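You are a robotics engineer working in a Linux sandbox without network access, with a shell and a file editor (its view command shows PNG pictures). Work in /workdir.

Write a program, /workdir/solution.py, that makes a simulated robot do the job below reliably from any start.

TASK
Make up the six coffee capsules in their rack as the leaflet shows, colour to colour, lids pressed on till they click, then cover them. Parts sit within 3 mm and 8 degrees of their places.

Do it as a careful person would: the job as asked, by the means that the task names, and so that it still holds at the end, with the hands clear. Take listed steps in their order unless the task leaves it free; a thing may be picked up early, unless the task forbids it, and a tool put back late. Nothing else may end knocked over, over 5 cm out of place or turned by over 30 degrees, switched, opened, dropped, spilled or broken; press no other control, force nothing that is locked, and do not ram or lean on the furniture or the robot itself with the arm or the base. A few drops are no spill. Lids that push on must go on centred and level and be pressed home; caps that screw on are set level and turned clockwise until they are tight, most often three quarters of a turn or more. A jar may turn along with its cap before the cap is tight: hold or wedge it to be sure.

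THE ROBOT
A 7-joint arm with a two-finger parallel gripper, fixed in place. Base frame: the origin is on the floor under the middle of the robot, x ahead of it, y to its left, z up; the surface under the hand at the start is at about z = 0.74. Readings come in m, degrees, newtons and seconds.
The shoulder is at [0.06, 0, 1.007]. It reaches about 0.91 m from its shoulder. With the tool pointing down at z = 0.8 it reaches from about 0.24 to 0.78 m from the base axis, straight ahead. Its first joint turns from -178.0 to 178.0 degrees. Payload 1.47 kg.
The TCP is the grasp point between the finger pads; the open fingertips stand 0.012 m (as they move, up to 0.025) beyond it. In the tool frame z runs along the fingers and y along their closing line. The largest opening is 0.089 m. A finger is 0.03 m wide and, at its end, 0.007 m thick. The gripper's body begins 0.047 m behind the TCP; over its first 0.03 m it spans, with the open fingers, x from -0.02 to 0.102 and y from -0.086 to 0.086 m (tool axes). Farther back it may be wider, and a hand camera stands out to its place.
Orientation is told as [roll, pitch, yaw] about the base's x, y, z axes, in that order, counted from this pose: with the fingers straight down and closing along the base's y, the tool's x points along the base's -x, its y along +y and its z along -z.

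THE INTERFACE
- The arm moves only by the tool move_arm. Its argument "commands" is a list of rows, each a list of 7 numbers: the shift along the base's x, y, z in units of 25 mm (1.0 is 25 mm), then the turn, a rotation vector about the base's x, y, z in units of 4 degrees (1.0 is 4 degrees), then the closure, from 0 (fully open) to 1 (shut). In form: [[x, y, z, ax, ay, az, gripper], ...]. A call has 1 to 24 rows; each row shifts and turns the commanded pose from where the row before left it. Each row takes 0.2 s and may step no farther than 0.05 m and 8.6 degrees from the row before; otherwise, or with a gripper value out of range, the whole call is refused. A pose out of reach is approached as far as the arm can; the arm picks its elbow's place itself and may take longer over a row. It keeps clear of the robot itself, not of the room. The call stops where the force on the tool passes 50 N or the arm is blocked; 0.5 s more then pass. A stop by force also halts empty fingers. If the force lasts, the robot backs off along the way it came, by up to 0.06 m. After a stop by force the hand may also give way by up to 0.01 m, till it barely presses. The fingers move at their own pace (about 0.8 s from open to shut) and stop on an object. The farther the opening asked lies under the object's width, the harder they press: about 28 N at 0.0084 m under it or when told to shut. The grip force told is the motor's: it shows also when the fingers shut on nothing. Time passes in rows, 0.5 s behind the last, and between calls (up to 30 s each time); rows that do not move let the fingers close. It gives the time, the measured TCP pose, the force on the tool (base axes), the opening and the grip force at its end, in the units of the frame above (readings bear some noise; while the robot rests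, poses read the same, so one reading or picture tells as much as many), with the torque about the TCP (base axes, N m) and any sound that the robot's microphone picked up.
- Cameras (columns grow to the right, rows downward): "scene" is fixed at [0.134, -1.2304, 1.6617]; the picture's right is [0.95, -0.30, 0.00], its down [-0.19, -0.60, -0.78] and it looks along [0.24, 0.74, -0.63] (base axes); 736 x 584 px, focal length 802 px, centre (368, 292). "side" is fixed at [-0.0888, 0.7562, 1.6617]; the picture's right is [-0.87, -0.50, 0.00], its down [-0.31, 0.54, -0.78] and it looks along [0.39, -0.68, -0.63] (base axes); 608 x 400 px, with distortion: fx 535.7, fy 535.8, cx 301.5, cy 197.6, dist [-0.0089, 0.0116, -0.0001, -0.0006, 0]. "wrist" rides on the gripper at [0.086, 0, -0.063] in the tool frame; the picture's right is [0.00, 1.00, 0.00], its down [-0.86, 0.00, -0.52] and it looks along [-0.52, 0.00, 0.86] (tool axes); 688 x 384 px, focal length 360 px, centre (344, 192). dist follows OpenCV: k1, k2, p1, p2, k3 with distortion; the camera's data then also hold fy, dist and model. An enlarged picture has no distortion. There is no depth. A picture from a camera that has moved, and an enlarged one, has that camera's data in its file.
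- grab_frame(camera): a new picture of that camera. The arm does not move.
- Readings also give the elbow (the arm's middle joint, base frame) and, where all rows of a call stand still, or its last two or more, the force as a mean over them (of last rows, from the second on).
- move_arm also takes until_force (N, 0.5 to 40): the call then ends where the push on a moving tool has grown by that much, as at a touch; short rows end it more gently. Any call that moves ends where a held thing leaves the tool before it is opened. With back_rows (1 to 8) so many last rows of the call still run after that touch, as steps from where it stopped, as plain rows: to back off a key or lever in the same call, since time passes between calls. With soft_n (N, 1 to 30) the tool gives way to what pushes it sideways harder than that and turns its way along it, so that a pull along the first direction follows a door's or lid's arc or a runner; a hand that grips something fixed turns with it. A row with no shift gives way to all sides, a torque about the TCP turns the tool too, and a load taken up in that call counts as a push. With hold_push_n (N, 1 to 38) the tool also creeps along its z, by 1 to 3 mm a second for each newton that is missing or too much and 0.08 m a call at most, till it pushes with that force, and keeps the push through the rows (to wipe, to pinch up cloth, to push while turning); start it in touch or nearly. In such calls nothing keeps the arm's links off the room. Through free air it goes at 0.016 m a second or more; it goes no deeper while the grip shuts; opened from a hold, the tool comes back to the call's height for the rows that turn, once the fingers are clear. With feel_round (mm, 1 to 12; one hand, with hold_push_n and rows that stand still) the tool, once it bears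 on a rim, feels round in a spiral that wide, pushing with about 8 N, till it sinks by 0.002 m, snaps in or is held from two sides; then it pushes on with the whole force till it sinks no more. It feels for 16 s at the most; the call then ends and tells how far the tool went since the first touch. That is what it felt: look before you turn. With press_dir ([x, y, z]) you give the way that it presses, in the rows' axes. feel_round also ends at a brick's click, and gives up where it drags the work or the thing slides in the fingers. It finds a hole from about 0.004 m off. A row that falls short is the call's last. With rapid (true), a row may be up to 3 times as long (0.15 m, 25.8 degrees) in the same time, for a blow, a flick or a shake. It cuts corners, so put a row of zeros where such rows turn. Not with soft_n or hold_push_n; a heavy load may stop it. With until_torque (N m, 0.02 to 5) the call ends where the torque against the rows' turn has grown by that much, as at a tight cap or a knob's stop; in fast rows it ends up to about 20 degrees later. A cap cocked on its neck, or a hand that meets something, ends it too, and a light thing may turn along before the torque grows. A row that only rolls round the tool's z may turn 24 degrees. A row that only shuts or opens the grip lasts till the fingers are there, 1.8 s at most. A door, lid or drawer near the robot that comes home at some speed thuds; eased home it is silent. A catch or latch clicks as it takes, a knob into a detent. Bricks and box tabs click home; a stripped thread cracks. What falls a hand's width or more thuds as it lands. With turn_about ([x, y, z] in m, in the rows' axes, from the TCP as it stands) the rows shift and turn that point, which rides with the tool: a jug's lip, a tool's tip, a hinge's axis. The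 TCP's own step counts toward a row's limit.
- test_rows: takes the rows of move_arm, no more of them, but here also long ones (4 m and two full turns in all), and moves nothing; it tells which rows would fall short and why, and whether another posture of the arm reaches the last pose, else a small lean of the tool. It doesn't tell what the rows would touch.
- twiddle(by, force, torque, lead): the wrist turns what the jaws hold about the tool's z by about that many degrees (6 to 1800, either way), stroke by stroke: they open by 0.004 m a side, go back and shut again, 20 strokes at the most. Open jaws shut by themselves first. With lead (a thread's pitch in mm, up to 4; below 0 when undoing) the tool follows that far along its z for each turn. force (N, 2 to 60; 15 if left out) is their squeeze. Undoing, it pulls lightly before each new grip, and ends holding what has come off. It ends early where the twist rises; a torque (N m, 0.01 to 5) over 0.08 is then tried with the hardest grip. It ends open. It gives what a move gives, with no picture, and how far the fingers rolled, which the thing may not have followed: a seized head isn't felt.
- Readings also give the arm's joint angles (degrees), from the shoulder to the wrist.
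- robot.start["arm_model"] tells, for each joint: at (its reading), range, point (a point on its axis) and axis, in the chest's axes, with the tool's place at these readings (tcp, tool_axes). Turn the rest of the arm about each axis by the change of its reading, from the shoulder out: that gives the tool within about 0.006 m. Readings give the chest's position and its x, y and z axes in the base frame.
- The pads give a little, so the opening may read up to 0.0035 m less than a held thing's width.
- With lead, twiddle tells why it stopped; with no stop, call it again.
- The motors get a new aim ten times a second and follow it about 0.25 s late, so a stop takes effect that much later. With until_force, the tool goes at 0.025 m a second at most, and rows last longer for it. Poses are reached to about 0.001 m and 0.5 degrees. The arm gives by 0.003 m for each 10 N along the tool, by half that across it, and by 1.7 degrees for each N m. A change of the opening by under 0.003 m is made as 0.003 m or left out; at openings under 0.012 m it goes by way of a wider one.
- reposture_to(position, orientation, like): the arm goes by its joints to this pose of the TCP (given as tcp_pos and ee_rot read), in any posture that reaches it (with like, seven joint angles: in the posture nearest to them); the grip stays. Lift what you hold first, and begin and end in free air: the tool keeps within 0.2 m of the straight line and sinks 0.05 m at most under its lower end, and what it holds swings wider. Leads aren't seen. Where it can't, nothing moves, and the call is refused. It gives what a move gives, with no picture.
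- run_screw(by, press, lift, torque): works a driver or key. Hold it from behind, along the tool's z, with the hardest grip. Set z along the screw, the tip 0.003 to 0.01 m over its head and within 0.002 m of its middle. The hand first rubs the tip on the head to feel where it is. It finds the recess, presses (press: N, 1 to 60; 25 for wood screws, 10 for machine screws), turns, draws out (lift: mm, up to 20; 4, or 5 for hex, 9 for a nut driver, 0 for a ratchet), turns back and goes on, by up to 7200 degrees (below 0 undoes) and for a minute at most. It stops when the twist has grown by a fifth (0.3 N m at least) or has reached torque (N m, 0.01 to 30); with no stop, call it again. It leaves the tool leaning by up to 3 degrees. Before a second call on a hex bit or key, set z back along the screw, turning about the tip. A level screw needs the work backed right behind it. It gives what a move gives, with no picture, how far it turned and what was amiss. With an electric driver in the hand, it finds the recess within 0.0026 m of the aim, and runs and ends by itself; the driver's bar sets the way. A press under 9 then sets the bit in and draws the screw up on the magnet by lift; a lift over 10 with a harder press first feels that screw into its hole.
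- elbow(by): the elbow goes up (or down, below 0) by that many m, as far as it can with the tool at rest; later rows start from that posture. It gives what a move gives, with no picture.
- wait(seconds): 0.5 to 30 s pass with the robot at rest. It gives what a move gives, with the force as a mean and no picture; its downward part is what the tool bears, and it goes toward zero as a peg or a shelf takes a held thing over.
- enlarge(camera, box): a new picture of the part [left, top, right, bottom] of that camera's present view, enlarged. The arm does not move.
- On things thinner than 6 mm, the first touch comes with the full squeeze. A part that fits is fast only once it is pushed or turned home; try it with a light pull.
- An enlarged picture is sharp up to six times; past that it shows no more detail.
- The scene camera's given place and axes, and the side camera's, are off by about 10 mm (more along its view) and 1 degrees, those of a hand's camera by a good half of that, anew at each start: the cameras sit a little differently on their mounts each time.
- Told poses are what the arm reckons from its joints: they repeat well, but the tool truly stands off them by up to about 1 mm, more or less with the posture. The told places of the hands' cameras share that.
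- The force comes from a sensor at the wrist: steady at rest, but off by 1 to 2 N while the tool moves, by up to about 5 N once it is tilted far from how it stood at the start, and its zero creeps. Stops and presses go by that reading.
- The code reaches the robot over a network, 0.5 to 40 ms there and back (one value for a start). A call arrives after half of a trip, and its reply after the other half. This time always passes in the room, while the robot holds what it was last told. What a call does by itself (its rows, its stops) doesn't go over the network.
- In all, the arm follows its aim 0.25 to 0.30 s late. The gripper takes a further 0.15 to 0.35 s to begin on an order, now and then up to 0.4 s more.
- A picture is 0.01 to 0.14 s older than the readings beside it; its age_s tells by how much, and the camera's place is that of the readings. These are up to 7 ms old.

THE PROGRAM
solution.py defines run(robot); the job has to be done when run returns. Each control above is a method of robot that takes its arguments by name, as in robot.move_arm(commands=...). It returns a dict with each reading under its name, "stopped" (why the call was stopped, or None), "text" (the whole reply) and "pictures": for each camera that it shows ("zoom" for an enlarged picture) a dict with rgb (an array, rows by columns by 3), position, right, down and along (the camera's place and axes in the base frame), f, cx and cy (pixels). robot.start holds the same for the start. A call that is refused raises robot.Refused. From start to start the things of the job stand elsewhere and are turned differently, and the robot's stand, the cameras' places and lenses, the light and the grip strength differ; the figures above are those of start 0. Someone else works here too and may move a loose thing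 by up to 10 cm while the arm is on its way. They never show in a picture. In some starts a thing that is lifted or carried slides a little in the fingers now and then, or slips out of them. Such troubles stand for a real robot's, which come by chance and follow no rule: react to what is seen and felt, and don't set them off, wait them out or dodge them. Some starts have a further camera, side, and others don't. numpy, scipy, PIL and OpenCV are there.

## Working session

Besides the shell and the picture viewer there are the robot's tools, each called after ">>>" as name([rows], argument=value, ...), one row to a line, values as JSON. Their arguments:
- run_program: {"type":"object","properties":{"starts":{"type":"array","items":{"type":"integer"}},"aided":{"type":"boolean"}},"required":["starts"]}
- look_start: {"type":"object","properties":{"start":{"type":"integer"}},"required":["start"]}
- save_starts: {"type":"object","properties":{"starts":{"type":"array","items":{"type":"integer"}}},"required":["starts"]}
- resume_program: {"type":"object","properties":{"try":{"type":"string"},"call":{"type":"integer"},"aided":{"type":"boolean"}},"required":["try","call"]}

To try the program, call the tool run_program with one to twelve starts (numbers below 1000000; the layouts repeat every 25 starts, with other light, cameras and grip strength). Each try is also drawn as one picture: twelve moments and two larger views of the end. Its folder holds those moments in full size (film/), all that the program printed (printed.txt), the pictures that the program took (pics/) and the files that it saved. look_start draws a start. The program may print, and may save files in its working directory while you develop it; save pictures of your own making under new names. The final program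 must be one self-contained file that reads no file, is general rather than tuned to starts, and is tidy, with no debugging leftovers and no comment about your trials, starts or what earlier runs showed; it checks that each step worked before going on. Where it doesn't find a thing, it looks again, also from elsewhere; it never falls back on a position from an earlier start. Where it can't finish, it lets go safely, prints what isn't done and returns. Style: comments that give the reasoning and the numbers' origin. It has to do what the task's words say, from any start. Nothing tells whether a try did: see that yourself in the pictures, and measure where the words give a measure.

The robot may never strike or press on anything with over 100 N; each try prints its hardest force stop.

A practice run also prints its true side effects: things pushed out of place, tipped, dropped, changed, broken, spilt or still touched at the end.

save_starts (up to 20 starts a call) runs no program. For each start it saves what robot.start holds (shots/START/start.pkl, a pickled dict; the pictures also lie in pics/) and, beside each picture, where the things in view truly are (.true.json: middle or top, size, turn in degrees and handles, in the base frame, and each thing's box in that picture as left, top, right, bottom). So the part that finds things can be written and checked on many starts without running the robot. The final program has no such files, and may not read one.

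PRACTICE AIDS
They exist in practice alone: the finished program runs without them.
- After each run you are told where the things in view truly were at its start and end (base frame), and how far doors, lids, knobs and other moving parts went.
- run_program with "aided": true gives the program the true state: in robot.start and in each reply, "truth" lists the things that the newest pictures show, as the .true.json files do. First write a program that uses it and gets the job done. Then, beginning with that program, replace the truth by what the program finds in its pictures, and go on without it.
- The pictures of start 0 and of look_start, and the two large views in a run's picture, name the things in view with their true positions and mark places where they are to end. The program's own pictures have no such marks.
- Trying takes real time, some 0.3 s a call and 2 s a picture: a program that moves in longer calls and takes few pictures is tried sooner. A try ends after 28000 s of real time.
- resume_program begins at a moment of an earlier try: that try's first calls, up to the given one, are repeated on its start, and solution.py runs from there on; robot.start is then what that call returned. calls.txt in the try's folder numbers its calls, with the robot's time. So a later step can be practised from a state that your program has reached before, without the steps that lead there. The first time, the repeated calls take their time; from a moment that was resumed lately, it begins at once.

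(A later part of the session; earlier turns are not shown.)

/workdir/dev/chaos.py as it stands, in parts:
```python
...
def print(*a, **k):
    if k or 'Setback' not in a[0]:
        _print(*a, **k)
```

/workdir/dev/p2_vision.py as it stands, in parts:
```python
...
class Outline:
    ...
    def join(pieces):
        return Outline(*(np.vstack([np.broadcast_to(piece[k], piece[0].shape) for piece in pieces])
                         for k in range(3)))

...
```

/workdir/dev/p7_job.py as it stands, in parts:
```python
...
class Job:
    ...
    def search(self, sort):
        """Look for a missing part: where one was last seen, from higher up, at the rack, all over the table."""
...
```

```bash
cd /workdir/dev && sed -n 320,620p p7_job.py; cat chaos.py dbg.py lib.py sm.sh t_s.py
```

```text
        arm, opening = self.arm, self.arm.opening
        self.scene.loose.remove(part)
        self.last_seen = part.middle
        arm.go(grasp.backed(0.035))
        arm.feel(grasp, 4, 0.005)
        if np.linalg.norm(arm.tool.origin - grasp.point) < 0.004:
            arm.grip(part.kind.width - part.kind.squeeze)
            # The closing fingers centre the part between them.
            held = arm.tool.inverse() @ part.pose
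            self.load = replace(part, pose=replace(held, origin=held.origin - held.out(part.kind.middle) * [0, 1, 0]))
        if not self.is_holding():
            self.load = None
            arm.grip(opening)
            arm.go(grasp.backed(LOOK_BACK))
            raise Trouble(f"the fingers missed the {part}")
        if part.standing:
            self.measure_load(self.look(), sideways=True)
        arm.go(grasp.shifted(UP * TRAVEL_HEIGHT), stride=0.02)
        self.check_hold()

    def measure_load(self, view, sideways):
        """Refit the held part. Until it is lifted it can only be off sideways; after that it slides downward."""
        tool, load = self.arm.tool, self.load
        before = tool @ load.pose
        frame = Pose(before.origin, turn("z", self.arm.stance.yaw))
        turned = frame.inverse() @ before

        def outlines(view, pose):
            return [(image, outline.moved(turned)) for image, outline in load.outlines(view, pose @ turned)]

        slack = (0.003 * sideways, 0, 0.004 * (not sideways), 0, 0, 0.04 * (load.kind is COVER))
        pose, share = fit_pose([view], frame, outlines, slack, (0.007, 0.005, 0.003, 0.0015, 0.001))
        note(f"load {share:.2f} shift {(frame.into(pose.origin) * 1e3).round(1)} yaw {pose.yaw - frame.yaw:.1f}")  #DBG
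        # From this angle a small part's sheen can mislead by 1 mm, so less than that is not taken for a shift.
        if share > 0.2 and (load.kind is COVER or np.linalg.norm(pose.origin - frame.origin) > 0.0013):
            load.pose = tool.inverse() @ pose @ turned

    # -- Putting down ----------------------------------------------------------

    def lower(self, stance, free):
        """Down to a stance by feel, slowly from the height free above it. Gives how far above it the hand stays."""
        arm = self.arm
        if not arm.feel(stance.shifted(UP * free), 4, 0.005):
            arm.feel(stance, 4, 0.0015)
        self.check_hold()
        return arm.tool.origin[2] - stance.point[2]

    def seat(self, home, depth):
        """From above: work the load down by that depth past the rim that it has to pass. Tells whether it went."""
        arm = self.arm
        force, torque = arm.force, arm.torque
        short = self.lower(home, depth + 0.004)
        note(f"touch {self.load} short {short * 1e3:.1f} of {depth * 1e3:.1f}")  #DBG
        for _ in range(4):
            if short < 0.25 * depth:
                break
            arm.ease_down(5)
            self.check_hold()
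            short = arm.tool.origin[2] - home.point[2]
            note(f"eased {self.load} short {short * 1e3:.1f} force {(arm.force - force).round(1)} torque {(arm.torque - torque).round(3)}")  #DBG
            if short > 0.25 * depth and (arm.force - force)[2] > 2.5:
                # It is caught on one side, and the torque tells on which. What goes in has to move away
                # from there, what goes over has to move toward it; the chamfers are 1.3 mm wide.
                caught = turn("z", heading(np.cross(UP, arm.torque - torque)))[:, 0]
                step = caught * (0.0013 if self.load.kind in (LID, COVER) else -0.0013)
                arm.go(arm.stance.shifted(UP * 0.004))
                arm.go(arm.stance.shifted(step))
                home = replace(home, point=np.append(arm.stance.point[:2], home.point[2]))
                short = self.lower(home, short + 0.002)
                note(f"again {self.load} short {short * 1e3:.1f}")  #DBG
        return short < 0.25 * depth

    def let_go(self):
        arm = self.arm
        self.last_seen = arm.tool.out(self.load.middle)
        width, self.load = self.load.kind.width, None
        arm.grip(width + 0.009)
        arm.go(arm.stance.backed(0.03), stride=0.015)
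        arm.go(arm.stance.backed(LOOK_BACK - 0.03))

    def set_down(self):
        """Stand the load on a free spot within easy reach, as nearly upright as the hand can lean.

        Tilted by less than some 45 degrees, a part falls on its foot when it is let go.
        """
        scene, load = self.scene, self.load
        hull, spots = load.pose.out(load.hull), scene.ground(0.03)
        radius = np.hypot(*load.hull[:, :2].T).max()
        # Clear of other things and of the field's border, where the arm is neither folded nor stretched.
        costs = (10 * ramp(scene.gaps(spots) - radius, 0.05, 0.01) + 10 * ramp(scene.within_field(spots), 0.06, 0.0)
                 + 40 * np.maximum(np.abs(distance(spots, SHOULDER) - 0.53) - 0.07, 0)
                 + 3 * distance(spots, self.arm.tool.origin))
        free = np.flatnonzero((scene.gaps(spots) > radius + 0.008) & (scene.within_field(spots) > 0))
        options = []
        for lean in {float(np.clip(righting_lean(load.kind, load.pose), LEANS[0], LEANS[-1])), *LEANS}:
            tilt = abs(righting_lean(load.kind, load.pose) - lean)
            for index in free[np.argsort(costs[free])[:20]]:
                for swing in (180, 150, 210, 120, 240):
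                    stance = Stance(spots[index], azimuth(spots[index]) + swing, lean)
                    offset = [*(stance.pose.axes @ load.middle)[:2], (hull @ stance.pose.axes[2]).min()]
                    options.append((costs[index] + tilt / 2, stance.shifted(-np.array(offset))))
        stance = self.choose(options, load.kind.width + 0.009)
        if stance is None:
            raise Trouble(f"there is no room to put the {load} down")
        self.carry(stance.shifted(UP * TRAVEL_HEIGHT))
        # A tilted cover meets the table early with one edge, and has to be eased level.
        if self.lower(stance.shifted(-UP * 0.005), 0.013) > 0.011:
            self.arm.ease_down(5)
        self.let_go()

    def insert(self, place):
        """Lower the load into its place by feel, let go once it is well in, and look that it is there."""
        arm, scene, load, kind = self.arm, self.scene, self.load, place.kind

        def entering(swing):
            mouth = scene.rack.out(place.spot + UP * kind.mouth)
            stance = upright(load, mouth, azimuth(mouth) + swing)
            askew = wrap(scene.rack.yaw - (stance.pose @ load.pose).yaw, 180) if kind is COVER else 0.0
            return upright(load, mouth, stance.yaw + askew)

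        # It waits at the height at which it is carried.
        hover = UP * (TRAVEL_HEIGHT - BLOCK_TOP - kind.mouth)
        stance = self.choose([(0, entering(swing).shifted(hover)) for swing in SWINGS], kind.width + 0.009)
        if stance is None:
            raise Trouble(f"the hand finds no room at the {load}'s place")
        swing = stance.polar[3]
        self.carry(stance)
        view = self.look()
        self.measure_load(view, sideways=False)
        # Through the cover the rings show too faintly.
        if kind is not COVER and not self.track_rack(view):
            raise Trouble("the rack is not where it was")
        stance = entering(swing)
        if not arm.stance.is_near(stance.shifted(hover), 0.003, 1.0):
            arm.go(stance.shifted(hover))
        # Down to its seat, but not so far that the fingertips meet the rim of a hole or a cup.
        depth = kind.mouth - kind.seat
        if kind in (CUP, PAD):
            tips = stance.pose.out(hand_points(kind.width))[:, 2].min()
            depth = min(depth, tips - scene.rack.origin[2] - kind.mouth - 0.0005)
        arm.heard_click = False
        if not self.seat(stance.shifted(-UP * depth), depth):
            scene.doubt_below(place)
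            raise Trouble(f"the {load} does not go into its place")
        self.let_go()
        self.check_place(place)

    def check_place(self, place):
        """See that a part which has just been let go sits in its place."""
        scene, view = self.scene, self.look()
        part = scene.seated(place)
        if place.kind is COVER:
            # The block leaves it 2.5 mm of play each way, which across the corner is more than the task allows.
            found = find_cover(view, part.pose.origin[2])
            note(f"cover after {found and (found.score, scene.rack.into(found.middle).round(4), wrap(found.pose.yaw - scene.rack.yaw, 180))}")  #DBG
            place.filled = bool(found) and distance(found.middle, part.middle) < 0.0025
        else:
            note(f"placed {part} {seen_seated(view, scene, place).score:.2f}")  #DBG
            place.filled = seen_seated(view, scene, place).score > FAINT
        if not place.filled:
            raise Trouble(f"the {part} does not seem to sit in its place")
        self.take_note(view)

    def press(self, place):
        """Push a lid home with the shut fingertips, harder step by step until it clicks."""
        arm, scene = self.arm, self.scene
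        top = scene.rack.out(place.spot + UP * (LID.seat + LID.body[1]))
        on_lid = Stance(top + UP * finger_reach(0), azimuth(top) + arm.stance.polar[3])
        if distance(arm.stance.point, top) > 0.01:
            self.travel(on_lid.backed(LOOK_BACK))
        arm.grip(0.0)
        arm.go(on_lid.shifted(UP * 0.008))
        rest = arm.force
        if arm.feel(on_lid.shifted(-UP * 0.006), 3, 0.002):
            first = arm.tool.origin[2]  #DBG
            # The arm gives about 1 mm for 2.2 N. Push fits take up to 35 N; the arm stops at 50 N.
            for _ in range(12):
                push = arm.force - rest
                if push[2] > 40 or (arm.heard_click and push[2] > 6):
                    break
                arm.follow([arm.stance.shifted([*push[:2] * 1.5e-4, -0.002])])
            note(f"press first {(first - on_lid.point[2]) * 1e3:.1f} last {(arm.tool.origin[2] - on_lid.point[2]) * 1e3:.1f} push {push.round(1)} {arm.heard_click}")  #DBG
        place.clicked, arm.heard_click = arm.heard_click, False
        arm.go(on_lid.backed(0.015), stride=0.015)
        arm.go(on_lid.backed(0.05))
        if not place.clicked:
            # It is taken off again and put on anew.
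            place.filled = False
            scene.loose.append(replace(scene.seated(place), standing=False))
            raise Trouble(f"the {place.colour} lid did not click")

    # -- The leaflet's steps ---------------------------------------------------

    def undone(self):
        return [place for place in self.scene.places if not place.filled or (place.kind is LID and not place.clicked)]

    def step(self):
        """Do the next thing that the table calls for."""
        scene = self.scene
        due = [place for place in self.undone() if place.kind is self.undone()[0].kind]
        unpressed = [place for place in due if place.filled]
        waiting = [part for place in due for part in scene.waiting(place.sort)]
        # After a search in vain the other parts go first, since they may hide the lost one.
        missing = [place.sort for place in due if scene.lacks(place.sort) and not (waiting and place.sort in self.lost)]
        if unpressed:
            self.press(unpressed[0])
        elif missing:
            note(f"== search {Part(*missing[0], None)}")  #DBG
            self.search(missing[0])
        else:
            # What lies astray comes first, since it may be in the way; then the nearest.
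            part = min(waiting, key=lambda part: (part.standing, distance(part.middle, SHOULDER)))
            note(f"== take {part} {part.standing}")  #DBG
            self.take(part)
            # Leaning fingers would meet the rim of a hole or a cup; the cover's knob is far above it.
            straight = abs(self.arm.stance.lean) < 5 or part.kind is COVER
            if self.load.sort == part.sort and self.load.standing and straight:
                self.insert(scene.open_places(part.sort)[0])
            else:
                self.set_down()

    def recover(self):
        """After a trouble: get clear and empty the hand."""
        arm = self.arm
        if self.load and not self.is_holding():
            self.last_seen = np.append(arm.tool.out(self.load.middle)[:2], self.scene.table + 0.02)
            self.load = None
        rise = self.scene.table + TRAVEL_HEIGHT - arm.tool.out(self.shape())[:, 2].min()
        if rise > 0.005:
            arm.go(arm.stance.shifted(UP * rise), stride=0.02)
        if self.load:
            self.set_down()

    def start_afresh(self):
        """Troubles that keep coming may be those of a twisted arm, or of a rack that has moved."""
        high = Stance.from_polar(self.arm.stance.polar[0], 0.45, self.scene.table + SURVEY_HEIGHT, 180)
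        self.travel(high)
        self.arm.unwind(high)
        self.check_rack()

    def work(self):
        """Step by step, until all is done or the steps lead nowhere."""
        least, upset, fruitless = len(self.undone()), False, 0
        while self.undone() and self.setbacks < SETBACKS and fruitless < 3 * SETBACKS:
            try:
                if upset:
                    self.recover()
                    if self.setbacks % 3 == 2:
                        self.start_afresh()
                    upset = False
                self.step()
            except Trouble as trouble:
                print(f"Setback: {trouble}.")
                note_trouble(self, trouble)  #DBG
                self.setbacks, upset = self.setbacks + 1, True
            fruitless += 1
            if len(self.undone()) < least:
                least, self.setbacks, fruitless = len(self.undone()), 0, 0

    def withdraw(self):
        """Leave the hand empty, open and well above everything."""
        arm = self.arm
        if self.scene:
            try:
                self.recover()
            except Trouble as trouble:
                print(f"Setback: {trouble}.")
        if self.is_holding():
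            # With no free spot to be reached, it is put on whatever lies below.
            arm.feel(arm.stance.shifted(-UP * SURVEY_HEIGHT), 3, 0.003)
            self.let_go()
        arm.go(arm.stance.shifted(UP * max(NOMINAL_TABLE + 0.25 - arm.stance.point[2], 0.0)))
        arm.grip(WIDEST)


def run(robot):
    job = Job(robot)
    for _ in range(3):
        try:
            job.survey()
            job.work()
            break
        except Trouble as trouble:
            print(f"The table could not be surveyed: {trouble}.")
    try:
        job.withdraw()
    except Trouble as trouble:
        print(f"The hand could not be withdrawn: {trouble}.")
    if job.scene is None:
        print("Not done: no part has been placed.")
    elif job.undone():
        print("Not done: " + ", ".join(str(job.scene.seated(place)) for place in job.undone()) + ".")
    else:
        print("Done: six cups, pads and clicked lids are in the rack, under the cover.")
_follow, _pick, _carry, _init = Arm.follow, Job.pick, Job.carry, Job.__init__
CH = dict(job=None, plan=None, rng=None, count=0)
RATES = {CUP: 0.3, PAD: 0.3, LID: 0.55, COVER: 0.7}
SEED = 2

def init(self, robot):
    _init(self, robot)
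    CH.update(job=self, rng=np.random.default_rng([SEED, int(abs(robot.start['tcp_pos'][1]) * 1e4)]))

def pick(self, part, grasp):
    CH['plan'] = None
    _pick(self, part, grasp)
    if part.standing and CH['rng'].random() < RATES[part.kind] and CH['count'] < 13:
        CH['plan'] = CH['rng'].choice(['late', 'late', 'down', 'any'])

def follow(self, stances, **options):
    job, plan, rng = CH['job'], CH['plan'], CH['rng']
    caller = [sys._getframe(k).f_code.co_name for k in (2, 3)]
    n = len(stances)
    if job.load and plan and (('carry' in caller and plan != 'down' and n > 2) or (plan == 'down' and 'lower' in caller)):
        k = int(rng.integers(0, n)) if plan == 'any' else int(rng.integers(0, 4)) if plan == 'down' else max(n - int(rng.integers(2, 7)), 0)
        CH['plan'] = None; CH['count'] += 1
        if not _follow(self, stances[:k], **options):
            return False
        opening = self.opening
        self.opening = job.load.kind.width + 0.015
        _follow(self, stances[k:k + 4] or stances[-1:], **options)
        self.grip(self.opening); self.grip(opening)
        note(f"CHAOS {plan} dropped {job.load} at {(job.scene.rack.into(self.tool.origin) * 1e3).round()}")
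        raise Trouble("chaos")
    return _follow(self, stances, **options)

Arm.follow, Job.pick, Job.__init__ = follow, pick, init


_print = print
def print(*a, **k):
    if k or 'Setback' not in a[0]:
        _print(*a, **k)


# development logging
import pickle, sys
CALLS = [0]
TRUTH = [None]


def note(text):
    with open("dev.txt", "a") as file:
        print(f"[{CALLS[0]}] {text}", file=file)


def note_call(control, reading, arguments):
    CALLS[0] += 1
    if control == "grab_frame":
        TRUTH[0] = reading.get("truth")
        return
    extra = [line for line in reading["text"].splitlines() if not line.startswith(
        ("t:", "tcp", "ee_", "wrist", "ft_", "finger", "joint", "elbow", "chest", "mean", "stops so"))]
    options = {k: v for k, v in arguments.items() if k in ("until_force", "hold_push_n")}
    with open("calls_dev.txt", "a") as file:
        print(f"[{CALLS[0]}] t {reading['t']} rows {len(arguments.get('commands', []))} {options} p {reading['tcp_pos']} "
              f"rot {reading['ee_rot']} F {reading['wrist_force']} T {reading['ft_torque']} gap {reading['finger_gap']} {reading['finger_force']} q {reading['joint angles']} "
              f"{[e[:90] for e in extra]}", file=file)


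def truths(part):
    return [t for t in TRUTH[0] or [] if t['name'].split()[-1] == part.kind.name and (part.kind is COVER or t['name'].startswith(part.colour))]


def note_stray(job, part, views):
    if part is None:
        return note("stray none")
    t = min(truths(part), key=lambda t: np.linalg.norm(t['centre'] - part.middle), default=None)
    note(f"stray {part} {part.score:.2f} at {(job.scene.rack.into(part.middle) * 1e3).round()} tilt {part.pose.tilt:.0f} "
         f"mouth {mouth_shows(views, part.pose):.2f} truth {t and (((t['centre'] - part.middle) * 1e3).round(1), t.get('tilt'))}")


def note_trouble(job, trouble):
    note(f"TROUBLE {trouble} (tool in rack {(job.scene.rack.into(job.arm.tool.origin) * 1e3).round()})")


def note_view(job):
    plain = lambda pose: pose and (pose.origin, pose.axes)
    tag, tool = sys._getframe(2).f_code.co_name, job.arm.tool
    if job.load and TRUTH[0]:
        believed = tool.out(job.load.middle if job.load.kind is not COVER else job.load.pose.out(UP * 0.029))
        t = min(truths(job.load), key=lambda t: np.linalg.norm(t['centre'] - believed), default=None)
        if t and np.linalg.norm(t['centre'] - believed) < 0.03:
            note(f"   truth {tag}: off {((t['centre'] - believed) @ turn('z', job.arm.stance.yaw) * 1e3).round(1)} tilt {t.get('tilt')}")
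    with open("views.pkl", "ab") as file:
        pickle.dump(dict(call=CALLS[0], tag=tag, mount=job.mount, tint=job.tint, tool=plain(tool), gap=job.arm.gap,
                         table=job.scene.table, rack=plain(job.scene.rack), rows=job.scene.rows, leaflet=plain(job.scene.leaflet),
                         truth=TRUTH[0], name=str(job.load or ''), held=job.load and plain(job.load.pose),
                         filled=[p.filled for p in job.scene.places],
                         loose=[(p.kind.name, p.colour, plain(p.pose), p.score, p.standing) for p in job.scene.loose]), file)
import pickle, json, glob, os, sys, time
from PIL import Image
_d='/workdir/dev/'
exec(''.join(open(n).read()+'\n' for n in sorted(glob.glob(_d+'p[0-6]_*.py'))))
def note(*a): pass
def picture(run,call):
    grabs=[int(l.split()[0]) for l in open(f'/workdir/runs/{run}/calls.txt') if 'grab_frame' in l]
    files=sorted(glob.glob(f'/workdir/runs/{run}/pics/*_wrist.png'),key=lambda p:int(os.path.basename(p).split('_')[0]))[1:]
    b=files[grabs.index(call)][:-4]
    j=json.load(open(b+'.json')); j['rgb']=np.array(Image.open(b+'.png').convert('RGB')); return j
def entries(run):
    out=[]
    with open(f'/workdir/runs/{run}/views.pkl','rb') as f:
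        while True:
            try: e=pickle.load(f)
            except EOFError: return out
            e['run']=run
            for k in ('tool','rack','held'): e[k]=e[k] and Pose(*e[k])
            out.append(e)
def view(e): return View(picture(e['run'],e['call']),e['mount'],e['tint'],e['tool'].out([0.015,0,finger_reach(e['gap'])]))
def runs(pat): return sorted((os.path.basename(p) for p in glob.glob(f'/workdir/runs/{pat}')),key=lambda s:(s[:3],int(s.split('start')[1])))
def crop(v,box,k,marks=(),img=None):
    im=np.asarray(v.picture['rgb'] if img is None else img)
    im=cv2.resize(np.ascontiguousarray(im[box[1]:box[3],box[0]:box[2]]),None,fx=k,fy=k,interpolation=cv2.INTER_CUBIC)
    for px,col in marks:
        for p in px: cv2.circle(im,tuple(np.round((p-box[:2])*k-.5).astype(int).tolist()),1,col,-1)
    return im
def sheet(ims,n,out='/tmp/a.png'):
    h=max(i.shape[0] for i in ims); w=max(i.shape[1] for i in ims)
    M=np.zeros((h*((len(ims)+n-1)//n),w*n,3),np.uint8)
    for k,i in enumerate(ims): M[h*(k//n):h*(k//n)+i.shape[0],w*(k%n):w*(k%n)+i.shape[1]]=i
    Image.fromarray(M).save(out)

KINDS=dict(cup=CUP,pad=PAD,lid=LID,cover=COVER)
def sort_of(name):
    w=name.split(); return KINDS[w[-1]],('wood' if w[-1]=='cover' else w[0])
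def scene_of(e):
    sc=Scene(e['rack'],e['rows']); sc.table=e['table']
    for k,p in enumerate(sc.places):
        if 'filled' in e: p.filled=e['filled'][k]
        elif p.kind is not COVER: p.filled=p.kind.name in e['stacks'][int(distance(HOLES,p.spot).argmin())]
    sc.loose=[Part(KINDS[k],c,Pose(*p),s,st) for k,c,p,s,st in e.get('loose',[])]
    if e.get('leaflet'): sc.leaflet=Pose(*e['leaflet'])
    return sc
_scene_of=scene_of
def scene_of(e):
    sc=_scene_of(e); keep=sc.loose
    sc.loose=[Part(CUP,'red',sc.rack@Pose.level(x,y,-BLOCK_TOP)) for x in(-.18,.15) for y in(-.4,.4)]; sc.mark_field(); sc.loose=keep
    return sc
#!/bin/bash
# short summary of the troubles in runs
for r in "$@"; do echo "=== $r: $(tail -1 /workdir/runs/$r/printed.txt | cut -c1-100)"; grep -h "CHAOS\|TROUBLE\|^\[[0-9]*\] stray\|take.*False" /workdir/runs/$r/dev.txt | grep -v "TROUBLE chaos" | sed 's/array//; s/; the commanded pose is now the measured one//; s/  */ /g' | cut -c1-135; done
exec(open('/workdir/dev/lib.py').read())
run=sys.argv[1]; calls=[int(c) for c in sys.argv[2].split(',')]; k=float(sys.argv[3]) if len(sys.argv)>3 else 1
E={e['call']:e for e in entries(run)}
ims=[]
for c in calls:
    v=view(E[c])
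    if k==1: ims.append(np.asarray(v.picture['rgb']))
    else:
        w,h=int(344/k*2/2),int(192/k*2/2)
        cy=int(sys.argv[4]) if len(sys.argv)>4 else 192
        ims.append(crop(v,np.array([344-w,max(cy-h,0),344+w,max(cy-h,0)+2*h]),k))
sheet(ims,2)
```

```bash
cd /workdir/dev && ./sm.sh 020_start25 020_start33 && awk -F'[][]' '$2>=205 && $2<=236' /workdir/runs/020_start25/calls_dev.txt | cut -c1-330
```

```text
=== 020_start25: Not done: teal cup, teal cup, gold cup, red cup, teal pad, gold pad, red pad, teal pad, gold pad, re
[57] CHAOS late dropped gold cup at [29. 0. 86.]
[107] CHAOS down dropped teal cup at [ 31. -66. 54.]
[118] stray teal cup 0.88 at [ 31. -66. 3.] tilt 93 mouth 0.06 truth (([ 0.5, 0.5, -1.8]), 0)
[118] == take teal cup False
[147] CHAOS down dropped teal cup at [ 30. -66. 62.]
[164] stray teal cup 0.87 at [ 29. -66. 3.] tilt 88 mouth 0.17 truth (([ 1.3, -0.4, -1.8]), 0)
[164] == take teal cup False
[187] stray teal cup 0.84 at [ 83. 261. -6.] tilt 87 mouth 0.07 truth (([0.1, 0.1, 1.7]), 90)
[187] == take teal cup False
[217] CHAOS down dropped teal cup at [ 30. -66. 54.]
[227] TROUBLE the arm fell short (tool in rack [ 14. -64. 109.])
[228] TROUBLE the arm fell short (tool in rack [ 12. -62. 128.])
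[229] TROUBLE the arm fell short (tool in rack [ 12. -60. 137.])
[230] TROUBLE the arm fell short (tool in rack [ 11. -60. 147.])
[231] TROUBLE the arm fell short (tool in rack [ 11. -58. 156.])
[232] TROUBLE the arm fell short (tool in rack [ 10. -57. 165.])
[233] TROUBLE the arm fell short (tool in rack [ 8. -54. 175.])
=== 020_start33: Not done: red cup, red pad, red pad, teal lid, gold lid, red lid, teal lid, gold lid, red lid, cover
[88] CHAOS down dropped red cup at [30. 66. 67.]
[99] stray red cup 0.87 at [30. 65. 4.] tilt 90 mouth 0.04 truth (([-0. , 0.5, -1.8]), 0)
[99] == take red cup False
[158] CHAOS late dropped teal cup at [-57. -70. 85.]
[190] CHAOS any dropped gold cup at [-13. 302. 75.]
[238] CHAOS any dropped gold pad at [-12. 149. 82.]
[301] CHAOS any dropped red pad at [30. 66. 84.]
[335] TROUBLE the red pad does not go into its place (tool in rack [26. 70. 56.])
[358] stray red cup 0.94 at [31. 65. 3.] tilt 93 mouth 0.03 truth (([1.1, 0.7, 2.7]), 90)
[358] == take red cup False
[373] TROUBLE the arm fell short (tool in rack [-65. 193. 165.])
[374] TROUBLE the arm fell short (tool in rack [-68. 195. 176.])
[375] TROUBLE the arm fell short (tool in rack [-69. 194. 181.])
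[376] TROUBLE the arm fell short (tool in rack [-71. 195. 191.])
[378] TROUBLE the arm fell short (tool in rack [-20. 109. 200.])
[379] TROUBLE the arm fell short (tool in rack [-17. 98. 198.])
[380] TROUBLE the arm fell short (tool in rack [-19. 98. 208.])
[392] stray red cup 0.86 at [-62. 198. -4.] tilt 100 mouth 0.00 truth (([0.2, 0.6, 0.4]), 90)
[392] == take red cup False
[419] stray red cup 0.86 at [-39. 280. -11.] tilt 173 mouth 0.62 truth None
[435] TROUBLE the arm fell short (tool in rack [-99. 198. 162.])
[205] t 293.5 rows 2 {} p [0.5277, 0.0724, 0.8596] rot [-0.1, -0.3, -151.2] F [0.2, 0.0, -0.5] T [0.0, 0.04, 0.01] gap 0.0445 0.0 q [-27.1, 51.6, 63.2, 88.1, 132.4, -70.8, -165.0] []
[207] t 294.6 rows 2 {} p [0.528, 0.0724, 0.8144] rot [-0.1, -0.1, -151.1] F [0.7, -0.3, -0.1] T [0.03, 0.11, 0.0] gap 0.0445 0.1 q [-26.3, 54.4, 60.5, 90.8, 129.3, -65.9, -162.7] []
[208] t 296.6 rows 7 {'until_force': 4} p [0.5281, 0.0722, 0.7795] rot [0.0, 0.0, -151.1] F [0.5, 0.0, -0.2] T [-0.01, 0.08, 0.01] gap 0.0445 0.0 q [-24.6, 56.2, 56.9, 91.9, 127.9, -61.9, -161.8] []
[209] t 298.9 rows 1 {} p [0.5282, 0.0722, 0.7796] rot [0.0, 0.0, -151.1] F [0.5, -0.2, -0.1] T [0.01, 0.09, 0.0] gap 0.0319 16.9 q [-24.6, 56.2, 56.9, 91.9, 127.9, -61.9, -161.8] []
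[211] t 300.3 rows 4 {} p [0.5276, 0.0727, 0.848] rot [0.0, 0.0, -151.1] F [0.6, -0.1, -0.8] T [0.01, 0.11, 0.0] gap 0.0319 16.8 q [-26.9, 51.8, 62.2, 89.2, 131.9, -69.1, -164.5] []
[212] t 303.9 rows 15 {} p [0.4754, -0.2661, 0.8477] rot [0.0, 0.1, 117.2] F [0.4, -0.4, -0.7] T [0.04, 0.07, 0.01] gap 0.0319 16.6 q [-56.5, 47.2, 42.7, 80.1, 146.8, -65.4, -126.5] []
[214] t 305.1 rows 3 {'until_force': 4} p [0.4755, -0.266, 0.8337] rot [0.0, 0.1, 117.3] F [0.5, -0.2, -0.2] T [0.03, 0.08, 0.0] gap 0.0319 16.5 q [-56.3, 48.2, 42.2, 80.9, 146.0, -63.8, -126.0] []
[215] t 306.5 rows 4 {'until_force': 4} p [0.4755, -0.2657, 0.8157] rot [0.0, 0.1, 117.3] F [0.6, -0.1, -0.1] T [0.01, 0.09, 0.0] gap 0.0483 0.1 q [-56.0, 49.4, 41.6, 81.8, 145.1, -61.9, -125.2] []
[216] t 307.3 rows 1 {} p [0.4754, -0.2658, 0.8157] rot [0.0, 0.1, 117.3] F [0.5, 0.0, 0.2] T [0.0, 0.08, 0.0] gap 0.0483 0.1 q [-56.0, 49.4, 41.6, 81.9, 145.1, -61.8, -125.1] []
[217] t 308.4 rows 1 {} p [0.4754, -0.2658, 0.8157] rot [0.0, 0.1, 117.3] F [0.8, -0.2, 0.0] T [0.02, 0.13, 0.0] gap 0.0293 0.1 q [-56.0, 49.4, 41.6, 81.9, 145.1, -61.8, -125.1] []
[218] t 309.2 rows 1 {} p [0.4755, -0.266, 0.8334] rot [0.0, 0.1, 117.3] F [0.2, -0.2, -0.6] T [0.01, 0.05, 0.0] gap 0.0293 0.1 q [-56.5, 48.3, 42.6, 81.1, 145.7, -63.8, -125.7] []
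[219] t 310.4 rows 3 {} p [0.4752, -0.2661, 0.9301] rot [-0.1, 0.1, 117.3] F [0.5, -0.2, -0.3] T [0.02, 0.08, 0.0] gap 0.0293 0.1 q [-57.5, 43.9, 47.2, 72.6, 148.4, -76.3, -128.7] []
[220] t 311.8 rows 4 {} p [0.4818, -0.2695, 0.9294] rot [-0.1, 0.1, 147.4] F [0.3, 0.0, 0.0] T [-0.02, 0.05, 0.0] gap 0.0293 0.2 q [-59.2, 48.2, 54.2, 70.2, 142.0, -79.3, -155.7] []
[222] t 315.1 rows 10 {} p [0.4779, -0.2469, 0.9286] rot [0.1, 0.1, 67.7] F [0.2, 0.1, -0.6] T [-0.01, 0.04, 0.0] gap 0.0293 0.1 q [-50.9, 39.4, 36.3, 74.8, 156.8, -73.2, -81.9] []
[223] t 316.1 rows 2 {} p [0.4784, -0.2469, 0.8701] rot [0.1, 0.1, 67.6] F [0.5, -0.3, -0.4] T [0.03, 0.09, 0.0] gap 0.0293 0.0 q [-50.9, 42.1, 35.2, 80.4, 154.7, -65.5, -79.8] []
[225] t 318.6 rows 10 {} p [0.4566, -0.2528, 0.8705] rot [0.0, 0.0, 147.5] F [0.8, 0.0, 0.5] T [0.0, 0.12, 0.0] gap 0.0293 0.1 q [-63.8, 44.2, 52.4, 87.3, 143.0, -66.9, -152.0] []
[227] t 320.5 rows 10 {} p [0.4587, -0.2637, 0.8703] rot [0.0, 0.0, -168.7] F [0.5, -0.6, 0.0] T [0.07, 0.09, 0.01] gap 0.0293 0.0 q [-75.1, 78.1, 94.9, 89.8, 102.0, -94.8, -175.5] ['out of reach, approached as far as the arm can: row 6 (row 6: joint 6, 7 at its end (1 is ']
[228] t 321.2 rows 3 {} p [0.4571, -0.2618, 0.8895] rot [0.4, 0.3, -168.8] F [0.4, -0.5, 0.1] T [0.06, 0.08, 0.0] gap 0.0293 0.1 q [-75.4, 75.1, 95.1, 89.8, 104.5, -94.7, -175.5] ['out of reach, approached as far as the arm can: row 1 (row 1: joint 6, 7 at its end (1 is ']
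[229] t 322.0 rows 6 {} p [0.4569, -0.2601, 0.8987] rot [0.4, 0.3, -169.2] F [0.1, 0.0, 0.2] T [-0.01, 0.03, 0.0] gap 0.0293 0.1 q [-75.2, 74.3, 95.7, 89.4, 105.3, -95.4, -175.1] ['out of reach, approached as far as the arm can: row 1 (row 1: joint 6, 7 at its end (1 is ']
[230] t 322.8 rows 2 {} p [0.456, -0.2596, 0.9089] rot [0.4, 0.4, -169.3] F [0.2, -0.1, 0.0] T [0.0, 0.04, 0.0] gap 0.0293 0.0 q [-75.3, 72.1, 95.1, 88.6, 107.4, -94.9, -175.8] ['out of reach, approached as far as the arm can: row 1 (row 1: joint 6, 7 at its end (1 is ']
[231] t 323.6 rows 2 {} p [0.4556, -0.2581, 0.9175] rot [0.8, 0.7, -169.7] F [0.4, -0.5, 0.0] T [0.06, 0.07, 0.0] gap 0.0293 0.0 q [-75.5, 71.3, 95.7, 88.9, 107.9, -95.1, -175.0] ['out of reach, approached as far as the arm can: row 1 (row 1: joint 6, 7 at its end (1 is ']
[232] t 324.4 rows 5 {} p [0.455, -0.2566, 0.926] rot [0.8, 0.7, -169.8] F [0.7, -0.2, 0.4] T [0.02, 0.11, 0.0] gap 0.0293 0.0 q [-75.4, 69.5, 95.2, 88.3, 109.6, -94.8, -175.5] ['out of reach, approached as far as the arm can: row 1 (row 1: joint 6, 7 at its end (1 is ']
[233] t 325.2 rows 1 {} p [0.4534, -0.2542, 0.9367] rot [0.7, 0.7, -170.3] F [0.3, -0.2, -0.1] T [0.02, 0.05, 0.0] gap 0.0293 0.1 q [-75.4, 68.6, 95.9, 88.0, 110.5, -95.6, -174.9] ['out of reach, approached as far as the arm can: row 1 (row 1: joint 6, 7 at its end (1 is ']
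[234] t 326.0 rows 2 {} p [0.453, -0.2527, 0.9449] rot [0.8, 1.4, -170.3] F [0.3, -0.2, -0.1] T [0.02, 0.06, 0.0] gap 0.0293 0.2 q [-76.0, 66.7, 95.5, 87.9, 112.4, -94.5, -175.5] ['out of reach, approached as far as the arm can: row 1 (row 1: joint 6, 7 at its end (1 is ']
```

```bash
cd /workdir/dev && awk -F'[][]' '$2>=108 && $2<=205' /workdir/runs/020_start25/calls_dev.txt | sed -E 's/ F \[.*gap [0-9.]+ [0-9.]+//; s/rows //' | cut -c1-200; grep -n "stance" /workdir/runs/020_start25/dev.txt | tail -22
```

```text
[108] t 137.1 1 {} p [0.4751, -0.2652, 0.8336] rot [-0.1, -0.1, 147.2] q [-1.2, 17.5, -32.5, 121.6, 13.5, 44.4, -9.4] []
[109] t 138.3 3 {} p [0.4752, -0.2658, 0.9295] rot [-0.1, -0.1, 147.1] q [0.8, 7.9, -34.8, 115.4, 5.4, 58.3, -3.8] []
[110] t 139.1 1 {} p [0.482, -0.2692, 0.9299] rot [-0.1, -0.1, 147.1] q [0.4, 9.6, -34.6, 113.5, 6.4, 58.8, -4.4] []
[112] t 142.6 11 {} p [0.4804, -0.2499, 0.9297] rot [0.0, 0.0, 67.2] q [7.3, 7.5, -39.4, 116.3, 5.6, 58.1, 78.0] []
[113] t 143.5 2 {} p [0.4798, -0.25, 0.8709] rot [0.1, 0.0, 67.4] q [9.0, 13.8, -41.5, 120.7, 11.9, 49.6, 73.2] []
[115] t 146.2 10 {} p [0.4587, -0.2559, 0.8705] rot [0.2, 0.1, 147.4] q [-0.7, 9.2, -32.7, 124.4, 6.4, 47.8, -4.8] []
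[117] t 148.8 10 {} p [0.4622, -0.2776, 0.871] rot [0.1, -0.1, -132.7] q [-11.0, 11.3, -24.4, 121.0, 6.0, 48.7, -86.3] []
[119] t 152.9 7 {} p [0.445, -0.268, 0.8706] rot [-0.3, 20.0, -177.4] q [-12.6, 0.3, -25.2, 138.8, 28.4, 28.5, -64.0] []
[120] t 153.7 1 {} p [0.445, -0.2678, 0.8656] rot [-0.3, 19.9, -177.3] q [-12.5, 1.1, -25.1, 138.9, 29.5, 28.0, -65.1] []
[121] t 154.7 2 {} p [0.46, -0.2669, 0.8234] rot [0.3, 19.9, -177.5] q [-12.6, 9.6, -22.1, 137.0, 41.6, 22.9, -73.5] []
[122] t 156.9 8 {'until_force': 4} p [0.4724, -0.2672, 0.7906] rot [0.3, 19.9, -177.6] q [-14.8, 16.4, -17.9, 134.1, 50.8, 20.4, -80.3] []
[123] t 158.4 1 {} p [0.4726, -0.2668, 0.7906] rot [0.2, 19.9, -177.5] q [-14.8, 16.4, -17.9, 134.0, 50.8, 20.4, -80.4] []
[124] t 159.8 4 {} p [0.4722, -0.266, 0.8591] rot [0.3, 19.8, -177.5] q [-10.6, 5.7, -24.4, 135.2, 32.1, 27.0, -64.1] []
[125] t 164.8 14 {} p [0.5158, 0.0651, 0.8457] rot [-0.1, 60.3, -172.0] q [-44.3, 41.7, 56.1, 160.7, 13.5, -70.2, -36.2] []
[126] t 167.8 12 {'until_force': 4} p [0.516, 0.0659, 0.7866] rot [-0.2, 60.2, -172.0] q [-37.5, 56.4, 45.2, 155.0, 5.5, -78.4, -40.1] []
[127] t 169.9 9 {'until_force': 4} p [0.5155, 0.0653, 0.7792] rot [-0.2, 60.2, -172.0] q [-36.8, 57.8, 44.0, 154.3, 4.5, -79.1, -40.2] ['stopped in row 8: the force on the tool changed by as much as w
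[128] t 171.2 1 {} p [0.5155, 0.0653, 0.7792] rot [-0.2, 60.2, -172.0] q [-36.8, 57.8, 44.0, 154.3, 4.5, -79.1, -40.2] []
[129] t 172.4 3 {} p [0.4903, 0.061, 0.7945] rot [0.4, 59.9, -171.4] q [-38.5, 54.3, 45.2, 160.1, 5.4, -81.1, -39.1] []
[130] t 173.4 2 {} p [0.4475, 0.0554, 0.8192] rot [0.4, 59.8, -171.5] q [-42.0, 49.9, 48.4, 169.5, 6.6, -85.3, -37.6] []
[131] t 175.3 3 {} p [0.4473, 0.0553, 0.9311] rot [-0.5, 59.9, -172.2] q [-23.3, -14.7, 26.8, 179.4, -11.1, -47.2, 10.8] []
[132] t 177.4 8 {} p [0.5417, 0.0683, 0.9319] rot [0.2, 0.1, -171.9] q [46.1, 6.6, -39.2, 116.7, 4.7, 58.2, -3.5] []
[134] t 178.9 1 {} p [0.5576, 0.0695, 0.9309] rot [0.3, 0.1, -171.9] q [44.8, 10.2, -38.8, 113.2, 7.2, 58.9, -5.4] []
[135] t 179.9 2 {} p [0.558, 0.0689, 0.8598] rot [-0.2, -0.2, -171.9] q [41.9, 17.0, -35.9, 117.9, 13.3, 49.2, -9.8] []
[137] t 181.0 2 {} p [0.5581, 0.0686, 0.8145] rot [-0.1, -0.1, -171.9] q [39.5, 22.1, -33.0, 119.7, 17.7, 43.1, -12.8] []
[138] t 182.9 7 {'until_force': 4} p [0.558, 0.0689, 0.7794] rot [-0.2, -0.1, -172.4] q [37.4, 26.4, -30.2, 120.2, 21.3, 38.7, -14.8] []
[139] t 184.3 1 {} p [0.5579, 0.069, 0.7794] rot [-0.2, -0.1, -172.4] q [37.4, 26.4, -30.2, 120.2, 21.3, 38.7, -14.8] []
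[141] t 185.8 4 {} p [0.5572, 0.069, 0.8475] rot [-0.2, -0.2, -172.4] q [42.2, 18.4, -36.2, 118.6, 14.9, 47.5, -10.4] []
[142] t 189.4 15 {} p [0.4748, -0.2664, 0.8482] rot [0.0, 0.2, 147.4] q [15.9, 20.6, -51.1, 120.7, 21.6, 47.9, -15.5] []
[144] t 190.2 1 {'until_force': 4} p [0.4752, -0.2664, 0.8426] rot [0.1, 0.1, 147.5] q [15.4, 21.4, -50.5, 120.8, 22.3, 47.4, -16.0] []
[145] t 191.6 4 {'until_force': 4} p [0.475, -0.2663, 0.8241] rot [0.1, 0.1, 147.4] q [13.8, 23.5, -48.5, 121.4, 24.8, 45.1, -17.7] []
[146] t 192.4 1 {} p [0.475, -0.2661, 0.824] rot [0.1, 0.1, 147.5] q [13.8, 23.5, -48.5, 121.4, 24.8, 45.1, -17.7] []
[147] t 193.5 1 {} p [0.475, -0.2661, 0.824] rot [0.1, 0.1, 147.5] q [13.8, 23.5, -48.5, 121.4, 24.8, 45.1, -17.7] []
[148] t 194.3 1 {} p [0.475, -0.2655, 0.834] rot [0.1, 0.1, 147.5] q [16.2, 23.0, -51.2, 121.1, 24.6, 46.6, -17.6] []
[149] t 196.3 7 {} p [0.4753, -0.2657, 1.1191] rot [0.1, 0.0, 147.4] q [21.0, 7.1, -58.2, 87.2, 6.0, 89.0, -4.5] []
[150] t 197.3 1 {} p [0.4392, -0.2429, 1.1194] rot [0.1, 0.0, 147.4] q [30.2, -9.2, -57.1, 96.9, -7.7, 88.1, 6.4] []
[151] t 199.3 0 {} p [0.4392, -0.2425, 1.1191] rot [0.0, 0.1, 147.5] q [-30.7, -4.7, -1.8, 97.2, -0.1, 87.4, 0.0] []
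[152] t 200.9 1 {} p [0.4689, -0.2136, 1.119] rot [0.1, 0.0, 152.4] q [-28.0, -2.4, 0.5, 94.7, 0.0, 87.7, 0.0] []
[153] t 202.3 4 {} p [0.4679, -0.2134, 0.9817] rot [0.1, 0.0, 152.4] q [-27.4, -2.2, -0.1, 117.0, -0.1, 65.2, 0.0] []
[155] t 203.3 2 {} p [0.4806, -0.2708, 0.9818] rot [0.1, -0.1, 147.4] q [-29.9, 5.3, -3.0, 108.1, 0.2, 66.6, -0.4] []
[156] t 205.1 2 {} p [0.4817, -0.2695, 0.9293] rot [0.0, -0.1, 147.4] q [-29.6, 8.0, -3.1, 113.6, 0.5, 58.5, -0.3] []
[158] t 208.6 11 {} p [0.4798, -0.2498, 0.929] rot [-0.1, -0.2, 67.1] q [-23.6, 5.8, -7.4, 116.6, 1.1, 57.6, 81.3] []
[159] t 209.6 2 {} p [0.4807, -0.2496, 0.8737] rot [-0.1, -0.2, 67.2] q [-23.5, 10.3, -7.5, 120.7, 2.0, 49.1, 80.6] []
[161] t 212.4 11 {} p [0.4597, -0.2561, 0.8726] rot [-0.1, -0.1, 147.4] q [-29.8, 7.9, -3.0, 124.0, 0.6, 48.2, -0.5] []
[163] t 215.6 13 {} p [0.4678, -0.2812, 0.8727] rot [-0.1, -0.2, -112.7] q [-42.5, 11.4, 8.3, 119.3, -2.4, 49.4, -100.1] []
[165] t 221.5 16 {} p [0.49, -0.291, 0.8728] rot [0.1, -20.2, 121.4] q [-31.9, 30.1, -6.8, 90.3, 10.3, 79.2, 16.6] []
[166] t 222.3 1 {} p [0.4898, -0.2914, 0.8657] rot [0.1, -20.2, 121.6] q [-31.9, 30.5, -6.7, 90.8, 10.4, 78.3, 16.3] []
[167] t 223.3 2 {} p [0.482, -0.2785, 0.8232] rot [-0.1, -19.9, 121.7] q [-31.1, 30.8, -6.5, 97.7, 11.1, 70.7, 15.7] []
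[168] t 225.2 7 {'until_force': 4} p [0.476, -0.2672, 0.7908] rot [-0.1, -19.9, 121.6] q [-30.6, 31.9, -6.2, 102.0, 11.7, 65.3, 15.3] []
[169] t 227.4 1 {} p [0.4756, -0.267, 0.7907] rot [-0.1, -19.9, 121.2] q [-30.7, 31.8, -6.2, 102.2, 11.9, 65.3, 15.5] []
[170] t 228.7 4 {} p [0.476, -0.2677, 0.8595] rot [-0.1, -19.9, 121.2] q [-30.3, 25.8, -7.0, 99.2, 10.8, 74.1, 17.0] []
[171] t 234.2 24 {} p [0.5106, 0.0033, 0.8394] rot [0.3, 40.3, -156.4] q [-30.4, 1.1, 32.3, 145.4, 109.1, 13.9, -126.8] []
[172] t 235.6 4 {} p [0.5151, 0.0531, 0.8364] rot [-0.1, 50.2, -141.9] q [-31.2, 3.5, 30.6, 146.4, 111.5, 29.8, -143.0] []
[173] t 238.7 13 {'until_force': 4} p [0.5151, 0.0538, 0.7766] rot [-0.1, 50.2, -142.0] q [-33.3, 17.2, 31.1, 142.6, 122.6, 28.7, -161.9] []
[174] t 240.9 9 {'until_force': 4} p [0.5159, 0.054, 0.7697] rot [-0.1, 50.3, -141.8] q [-32.8, 18.8, 30.3, 142.1, 123.4, 29.2, -163.9] ['stopped in row 8: the force on the tool changed by as much as 
[175] t 242.2 1 {} p [0.5159, 0.0541, 0.7697] rot [-0.1, 50.3, -141.8] q [-32.8, 18.8, 30.3, 142.1, 123.4, 29.2, -163.9] []
[176] t 243.4 3 {} p [0.497, 0.0397, 0.7886] rot [0.2, 49.8, -141.6] q [-35.2, 11.5, 30.8, 147.1, 118.2, 31.0, -157.6] []
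[177] t 244.3 2 {} p [0.467, 0.0156, 0.821] rot [0.2, 49.8, -141.6] q [-38.5, -1.3, 29.3, 154.9, 107.8, 36.6, -146.4] []
[178] t 245.6 3 {} p [0.4669, 0.0157, 0.929] rot [0.0, 49.9, -141.8] q [-37.9, -25.4, 26.8, 157.1, 86.7, 45.6, -115.1] []
[179] t 248.0 8 {} p [0.542, 0.0695, 0.9293] rot [0.1, 0.2, -171.8] q [-102.0, -17.9, 104.9, 116.4, 19.9, 60.2, -14.7] []
[181] t 251.4 11 {} p [0.5216, 0.0771, 0.9293] rot [-0.2, 0.1, 107.3] q [-89.6, -34.5, 87.9, 119.0, 37.7, 67.4, 54.1] []
[182] t 252.3 2 {} p [0.522, 0.0769, 0.8663] rot [0.5, 0.1, 107.5] q [-96.4, -36.6, 98.4, 122.5, 42.7, 60.0, 51.4] []
[184] t 254.9 10 {} p [0.5106, 0.0592, 0.8657] rot [0.0, -0.2, -172.4] q [-100.2, -18.7, 105.2, 127.7, 23.8, 50.0, -17.7] []
[186] t 258.2 13 {} p [0.5323, 0.0455, 0.8665] rot [0.0, 0.0, -72.5] q [-122.2, -14.1, 125.9, 124.0, 15.2, 48.7, -113.1] []
[188] t 264.8 24 {} p [0.53, 0.0579, 0.8663] rot [-0.1, 0.2, 101.2] q [-99.0, -40.5, 97.2, 121.5, 46.6, 62.0, 52.9] []
[189] t 267.0 8 {} p [0.5293, 0.0609, 0.8662] rot [-0.1, 0.1, 38.9] q [-97.7, -51.8, 91.8, 120.2, 56.2, 70.4, 109.8] []
[190] t 267.8 1 {} p [0.5278, 0.0616, 0.8502] rot [0.0, -0.3, 39.5] q [-98.2, -52.1, 93.9, 121.6, 58.1, 68.4, 108.2] []
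[191] t 268.7 2 {} p [0.5278, 0.0616, 0.8052] rot [0.3, 0.0, 39.1] q [-101.5, -54.3, 100.4, 122.5, 62.8, 64.3, 106.6] []
[192] t 270.7 7 {'until_force': 4} p [0.528, 0.0618, 0.7705] rot [0.2, -0.1, 39.1] q [-104.1, -56.6, 105.5, 122.6, 67.0, 61.2, 104.8] []
[193] t 272.6 1 {} p [0.528, 0.0619, 0.7705] rot [0.2, -0.1, 39.1] q [-104.1, -56.6, 105.5, 122.6, 67.0, 61.2, 104.9] []
[194] t 274.0 4 {} p [0.5278, 0.0628, 0.8389] rot [0.2, -0.1, 39.2] q [-99.1, -52.4, 95.7, 121.7, 58.9, 67.4, 108.4] []
[195] t 278.1 17 {} p [0.5223, 0.0723, 0.8334] rot [0.4, 60.2, 158.5] q [-85.5, -51.3, 120.6, 155.8, 32.4, -30.3, 45.7] []
[196] t 281.0 12 {'until_force': 4} p [0.5232, 0.0725, 0.7732] rot [0.2, 60.2, 158.3] q [-94.7, -60.0, 132.6, 150.9, 35.2, -36.0, 51.0] []
[197] t 283.2 9 {'until_force': 4} p [0.5233, 0.0724, 0.7661] rot [0.2, 60.2, 158.2] q [-95.3, -61.3, 133.6, 150.3, 35.3, -36.5, 51.9] ['stopped in row 8: the force on the tool changed by as much as w
[198] t 284.5 1 {} p [0.5233, 0.0723, 0.7661] rot [0.1, 60.2, 158.2] q [-95.3, -61.3, 133.6, 150.3, 35.3, -36.5, 51.9] []
[199] t 285.7 3 {} p [0.4986, 0.0818, 0.781] rot [0.0, 60.1, 158.2] q [-88.1, -58.2, 132.1, 154.7, 38.9, -34.4, 50.9] []
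[200] t 286.7 2 {} p [0.4583, 0.0975, 0.8063] rot [0.0, 60.1, 158.2] q [-72.2, -54.7, 127.7, 160.7, 48.0, -27.2, 47.7] []
[201] t 288.5 3 {} p [0.4584, 0.0978, 0.928] rot [0.1, 60.1, 158.3] q [-57.2, -27.6, 107.5, 152.6, 93.7, -31.9, -21.1] []
[202] t 291.1 9 {} p [0.5432, 0.0686, 0.9275] rot [-0.2, -0.4, -171.8] q [-23.1, 48.4, 60.7, 75.6, 138.7, -79.3, -152.1] []
[204] t 292.5 3 {} p [0.5284, 0.0728, 0.9287] rot [-0.1, -0.2, -151.1] q [-27.0, 48.0, 66.4, 81.5, 136.2, -78.9, -168.4] []
[205] t 293.5 2 {} p [0.5277, 0.0724, 0.8596] rot [-0.1, -0.3, -151.2] q [-27.1, 51.6, 63.2, 88.1, 132.4, -70.8, -165.0] []
90:[160]    stance [-32.693, 0.475, 0.873, 180.0, 0.0] cost 0.2 room 0.073
91:[162]    stance [-34.608, 0.495, 0.873, 281.916, 0.0] cost 2.4 room 0.085
94:[164]    stance [-32.792, 0.495, 0.791, 154.274, -20.0] cost 33.0 room 0.001
95:[170]    stance [6.685, 0.459, 0.767, 211.482, 50.0] cost 10.5 room 0.019
98:[177]    stance [8.243, 0.487, 0.929, 180.0, 0.0] cost 0.2 room 0.143
100:[180]    stance [9.493, 0.469, 0.866, 97.976, 0.0] cost 2.5 room 0.099
101:[183]    stance [7.469, 0.454, 0.866, 180.0, 0.0] cost 0.2 room 0.086
102:[185]    stance [5.47, 0.474, 0.866, 281.999, 0.0] cost 2.4 room 0.081
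105:[187]    stance [7.533, 0.472, 0.77, 31.632, 0.0] cost 1.7 room 0.020
106:[194]    stance [8.976, 0.468, 0.766, 149.191, 60.0] cost 14.0 room 0.031
109:[200]    stance [8.07, 0.488, 0.929, 180.0, 0.0] cost 0.2 room 0.141
111:[203]    stance [8.789, 0.474, 0.78, 200.0, 0.0] cost 0.4 room 0.033
113:[206]    stance [8.826, 0.474, 0.78, 200.0, 0.0] cost 0.4 room 0.033
116:[211]    stance [-32.583, 0.493, 0.848, 149.998, 0.0] cost 0.6 room 0.054
124:[218]    stance [-32.618, 0.5, 0.929, 180.0, 0.0] cost 0.1 room 0.130
126:[221]    stance [-30.557, 0.485, 0.87, 98.045, 0.0] cost 3.3 room 0.069
127:[224]    stance [-32.511, 0.471, 0.87, 180.0, 0.0] cost 0.1 room 0.070
128:[226]    stance [-34.466, 0.485, 0.87, 261.955, 0.0] cost 3.3 room 0.078
131:[227]    stance [-27.436, 0.453, 0.962, 180.0, 0.0] cost 2.1 room 0.160
135:[229]    stance [-27.436, 0.453, 0.962, 180.0, 0.0] cost 1.4 room 0.160
138:[230]    stance [-26.603, 0.452, 0.962, 199.167, 0.0] cost 2.2 room 0.160
142:[232]    stance [-27.436, 0.401, 0.96, 180.0, 15.0] cost 2.9 room 0.162
```

```bash
cd /workdir/dev && cat > t_q.py <<'E'
import sys,re,glob,numpy as np
for pat in sys.argv[1:]:
  for r in sorted(glob.glob(f'/workdir/runs/{pat}')):
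    try: q=np.array([eval(re.search(r' q (\[[^]]*\])',l).group(1)) for l in open(r+'/calls_dev.txt') if ' q [' in l][3:])
    except Exception as e: print(r,e); continue
    if len(q): print(r.split('/')[-1], len(q), ' '.join(f'{a:.0f}..{b:.0f}'.rjust(10) for a,b in zip(q.min(0),q.max(0))))
E
python3 t_q.py '01[5-9]*' '020*'; python3 - <<'E'
import pickle,glob
s=pickle.load(open(sorted(glob.glob('/workdir/shots/*/start.pkl'))[0],'rb'))
for j in s['arm_model']['joints'] if 'joints' in s['arm_model'] else s['arm_model']: print(j)
E
```

```text
015_start0 349    -89..17    -46..64    -26..56    49..174    -13..20     21..96  -115..108
016_start1 326    -36..34    -50..40    -27..29    94..180    -18..18     21..92  -102..108
016_start2 342     -62..9    -40..61    -23..40    61..170    -19..32     -6..94  -113..109
016_start3 357    -33..46    -34..60    -28..29    51..164    -14..13     24..92  -112..106
016_start4 498   -19..123    -23..67    -76..60    42..172    -77..22   -72..107  -109..113
016_start5 391      4..71    -18..62    -22..40    54..154     -36..9     23..90  -112..106
016_start6 128    -1..152    -28..77    -68..28    45..152     -59..6     -6..97  -110..107
017_start10 346    -16..50    -19..59    -13..46    58..155     -23..8     11..91  -112..109
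017_start11 411    -44..38    -34..68    -50..41    51..164    -18..83     7..104  -117..109
017_start6 329   -16..134    -22..76    -62..62    46..152    -46..23    -51..98  -110..107
017_start7 483    -22..69    -26..61    -11..46    58..172   -55..126    -79..93  -166..108
017_start8 382    -14..66    -22..70    -21..44    44..149    -36..12     15..94  -109..111
017_start9 347    -32..66    -33..53    -21..37    68..169    -20..14     23..90  -123..108
018_start1 200    -36..22    -28..10    -28..25    97..149     -13..5     29..90  -102..108
019_start1 447   -36..174    -85..45   -132..54    92..175   -176..39    -65..92  -102..165
019_start3 401    -58..50    -34..58    -34..57    56..164    -10..12     25..91  -112..106
019_start9 486    -38..66    -33..53    -22..37    62..169    -34..14      2..98  -138..108
020_start25 175   -122..46    -61..78   -58..134    70..179   -19..157    -96..97  -176..110
020_start27 750   -160..48    -40..67   -42..127    44..170   -176..33   -32..112  -114..168
020_start30 429     -7..67    -19..63     -9..45    54..154    -30..11     23..91  -114..109
020_start33 337  -124..116    -76..81   -26..158    43..151  -166..170   -96..102  -176..175
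at
range
point
axis
slides
tcp
tool_axes
```

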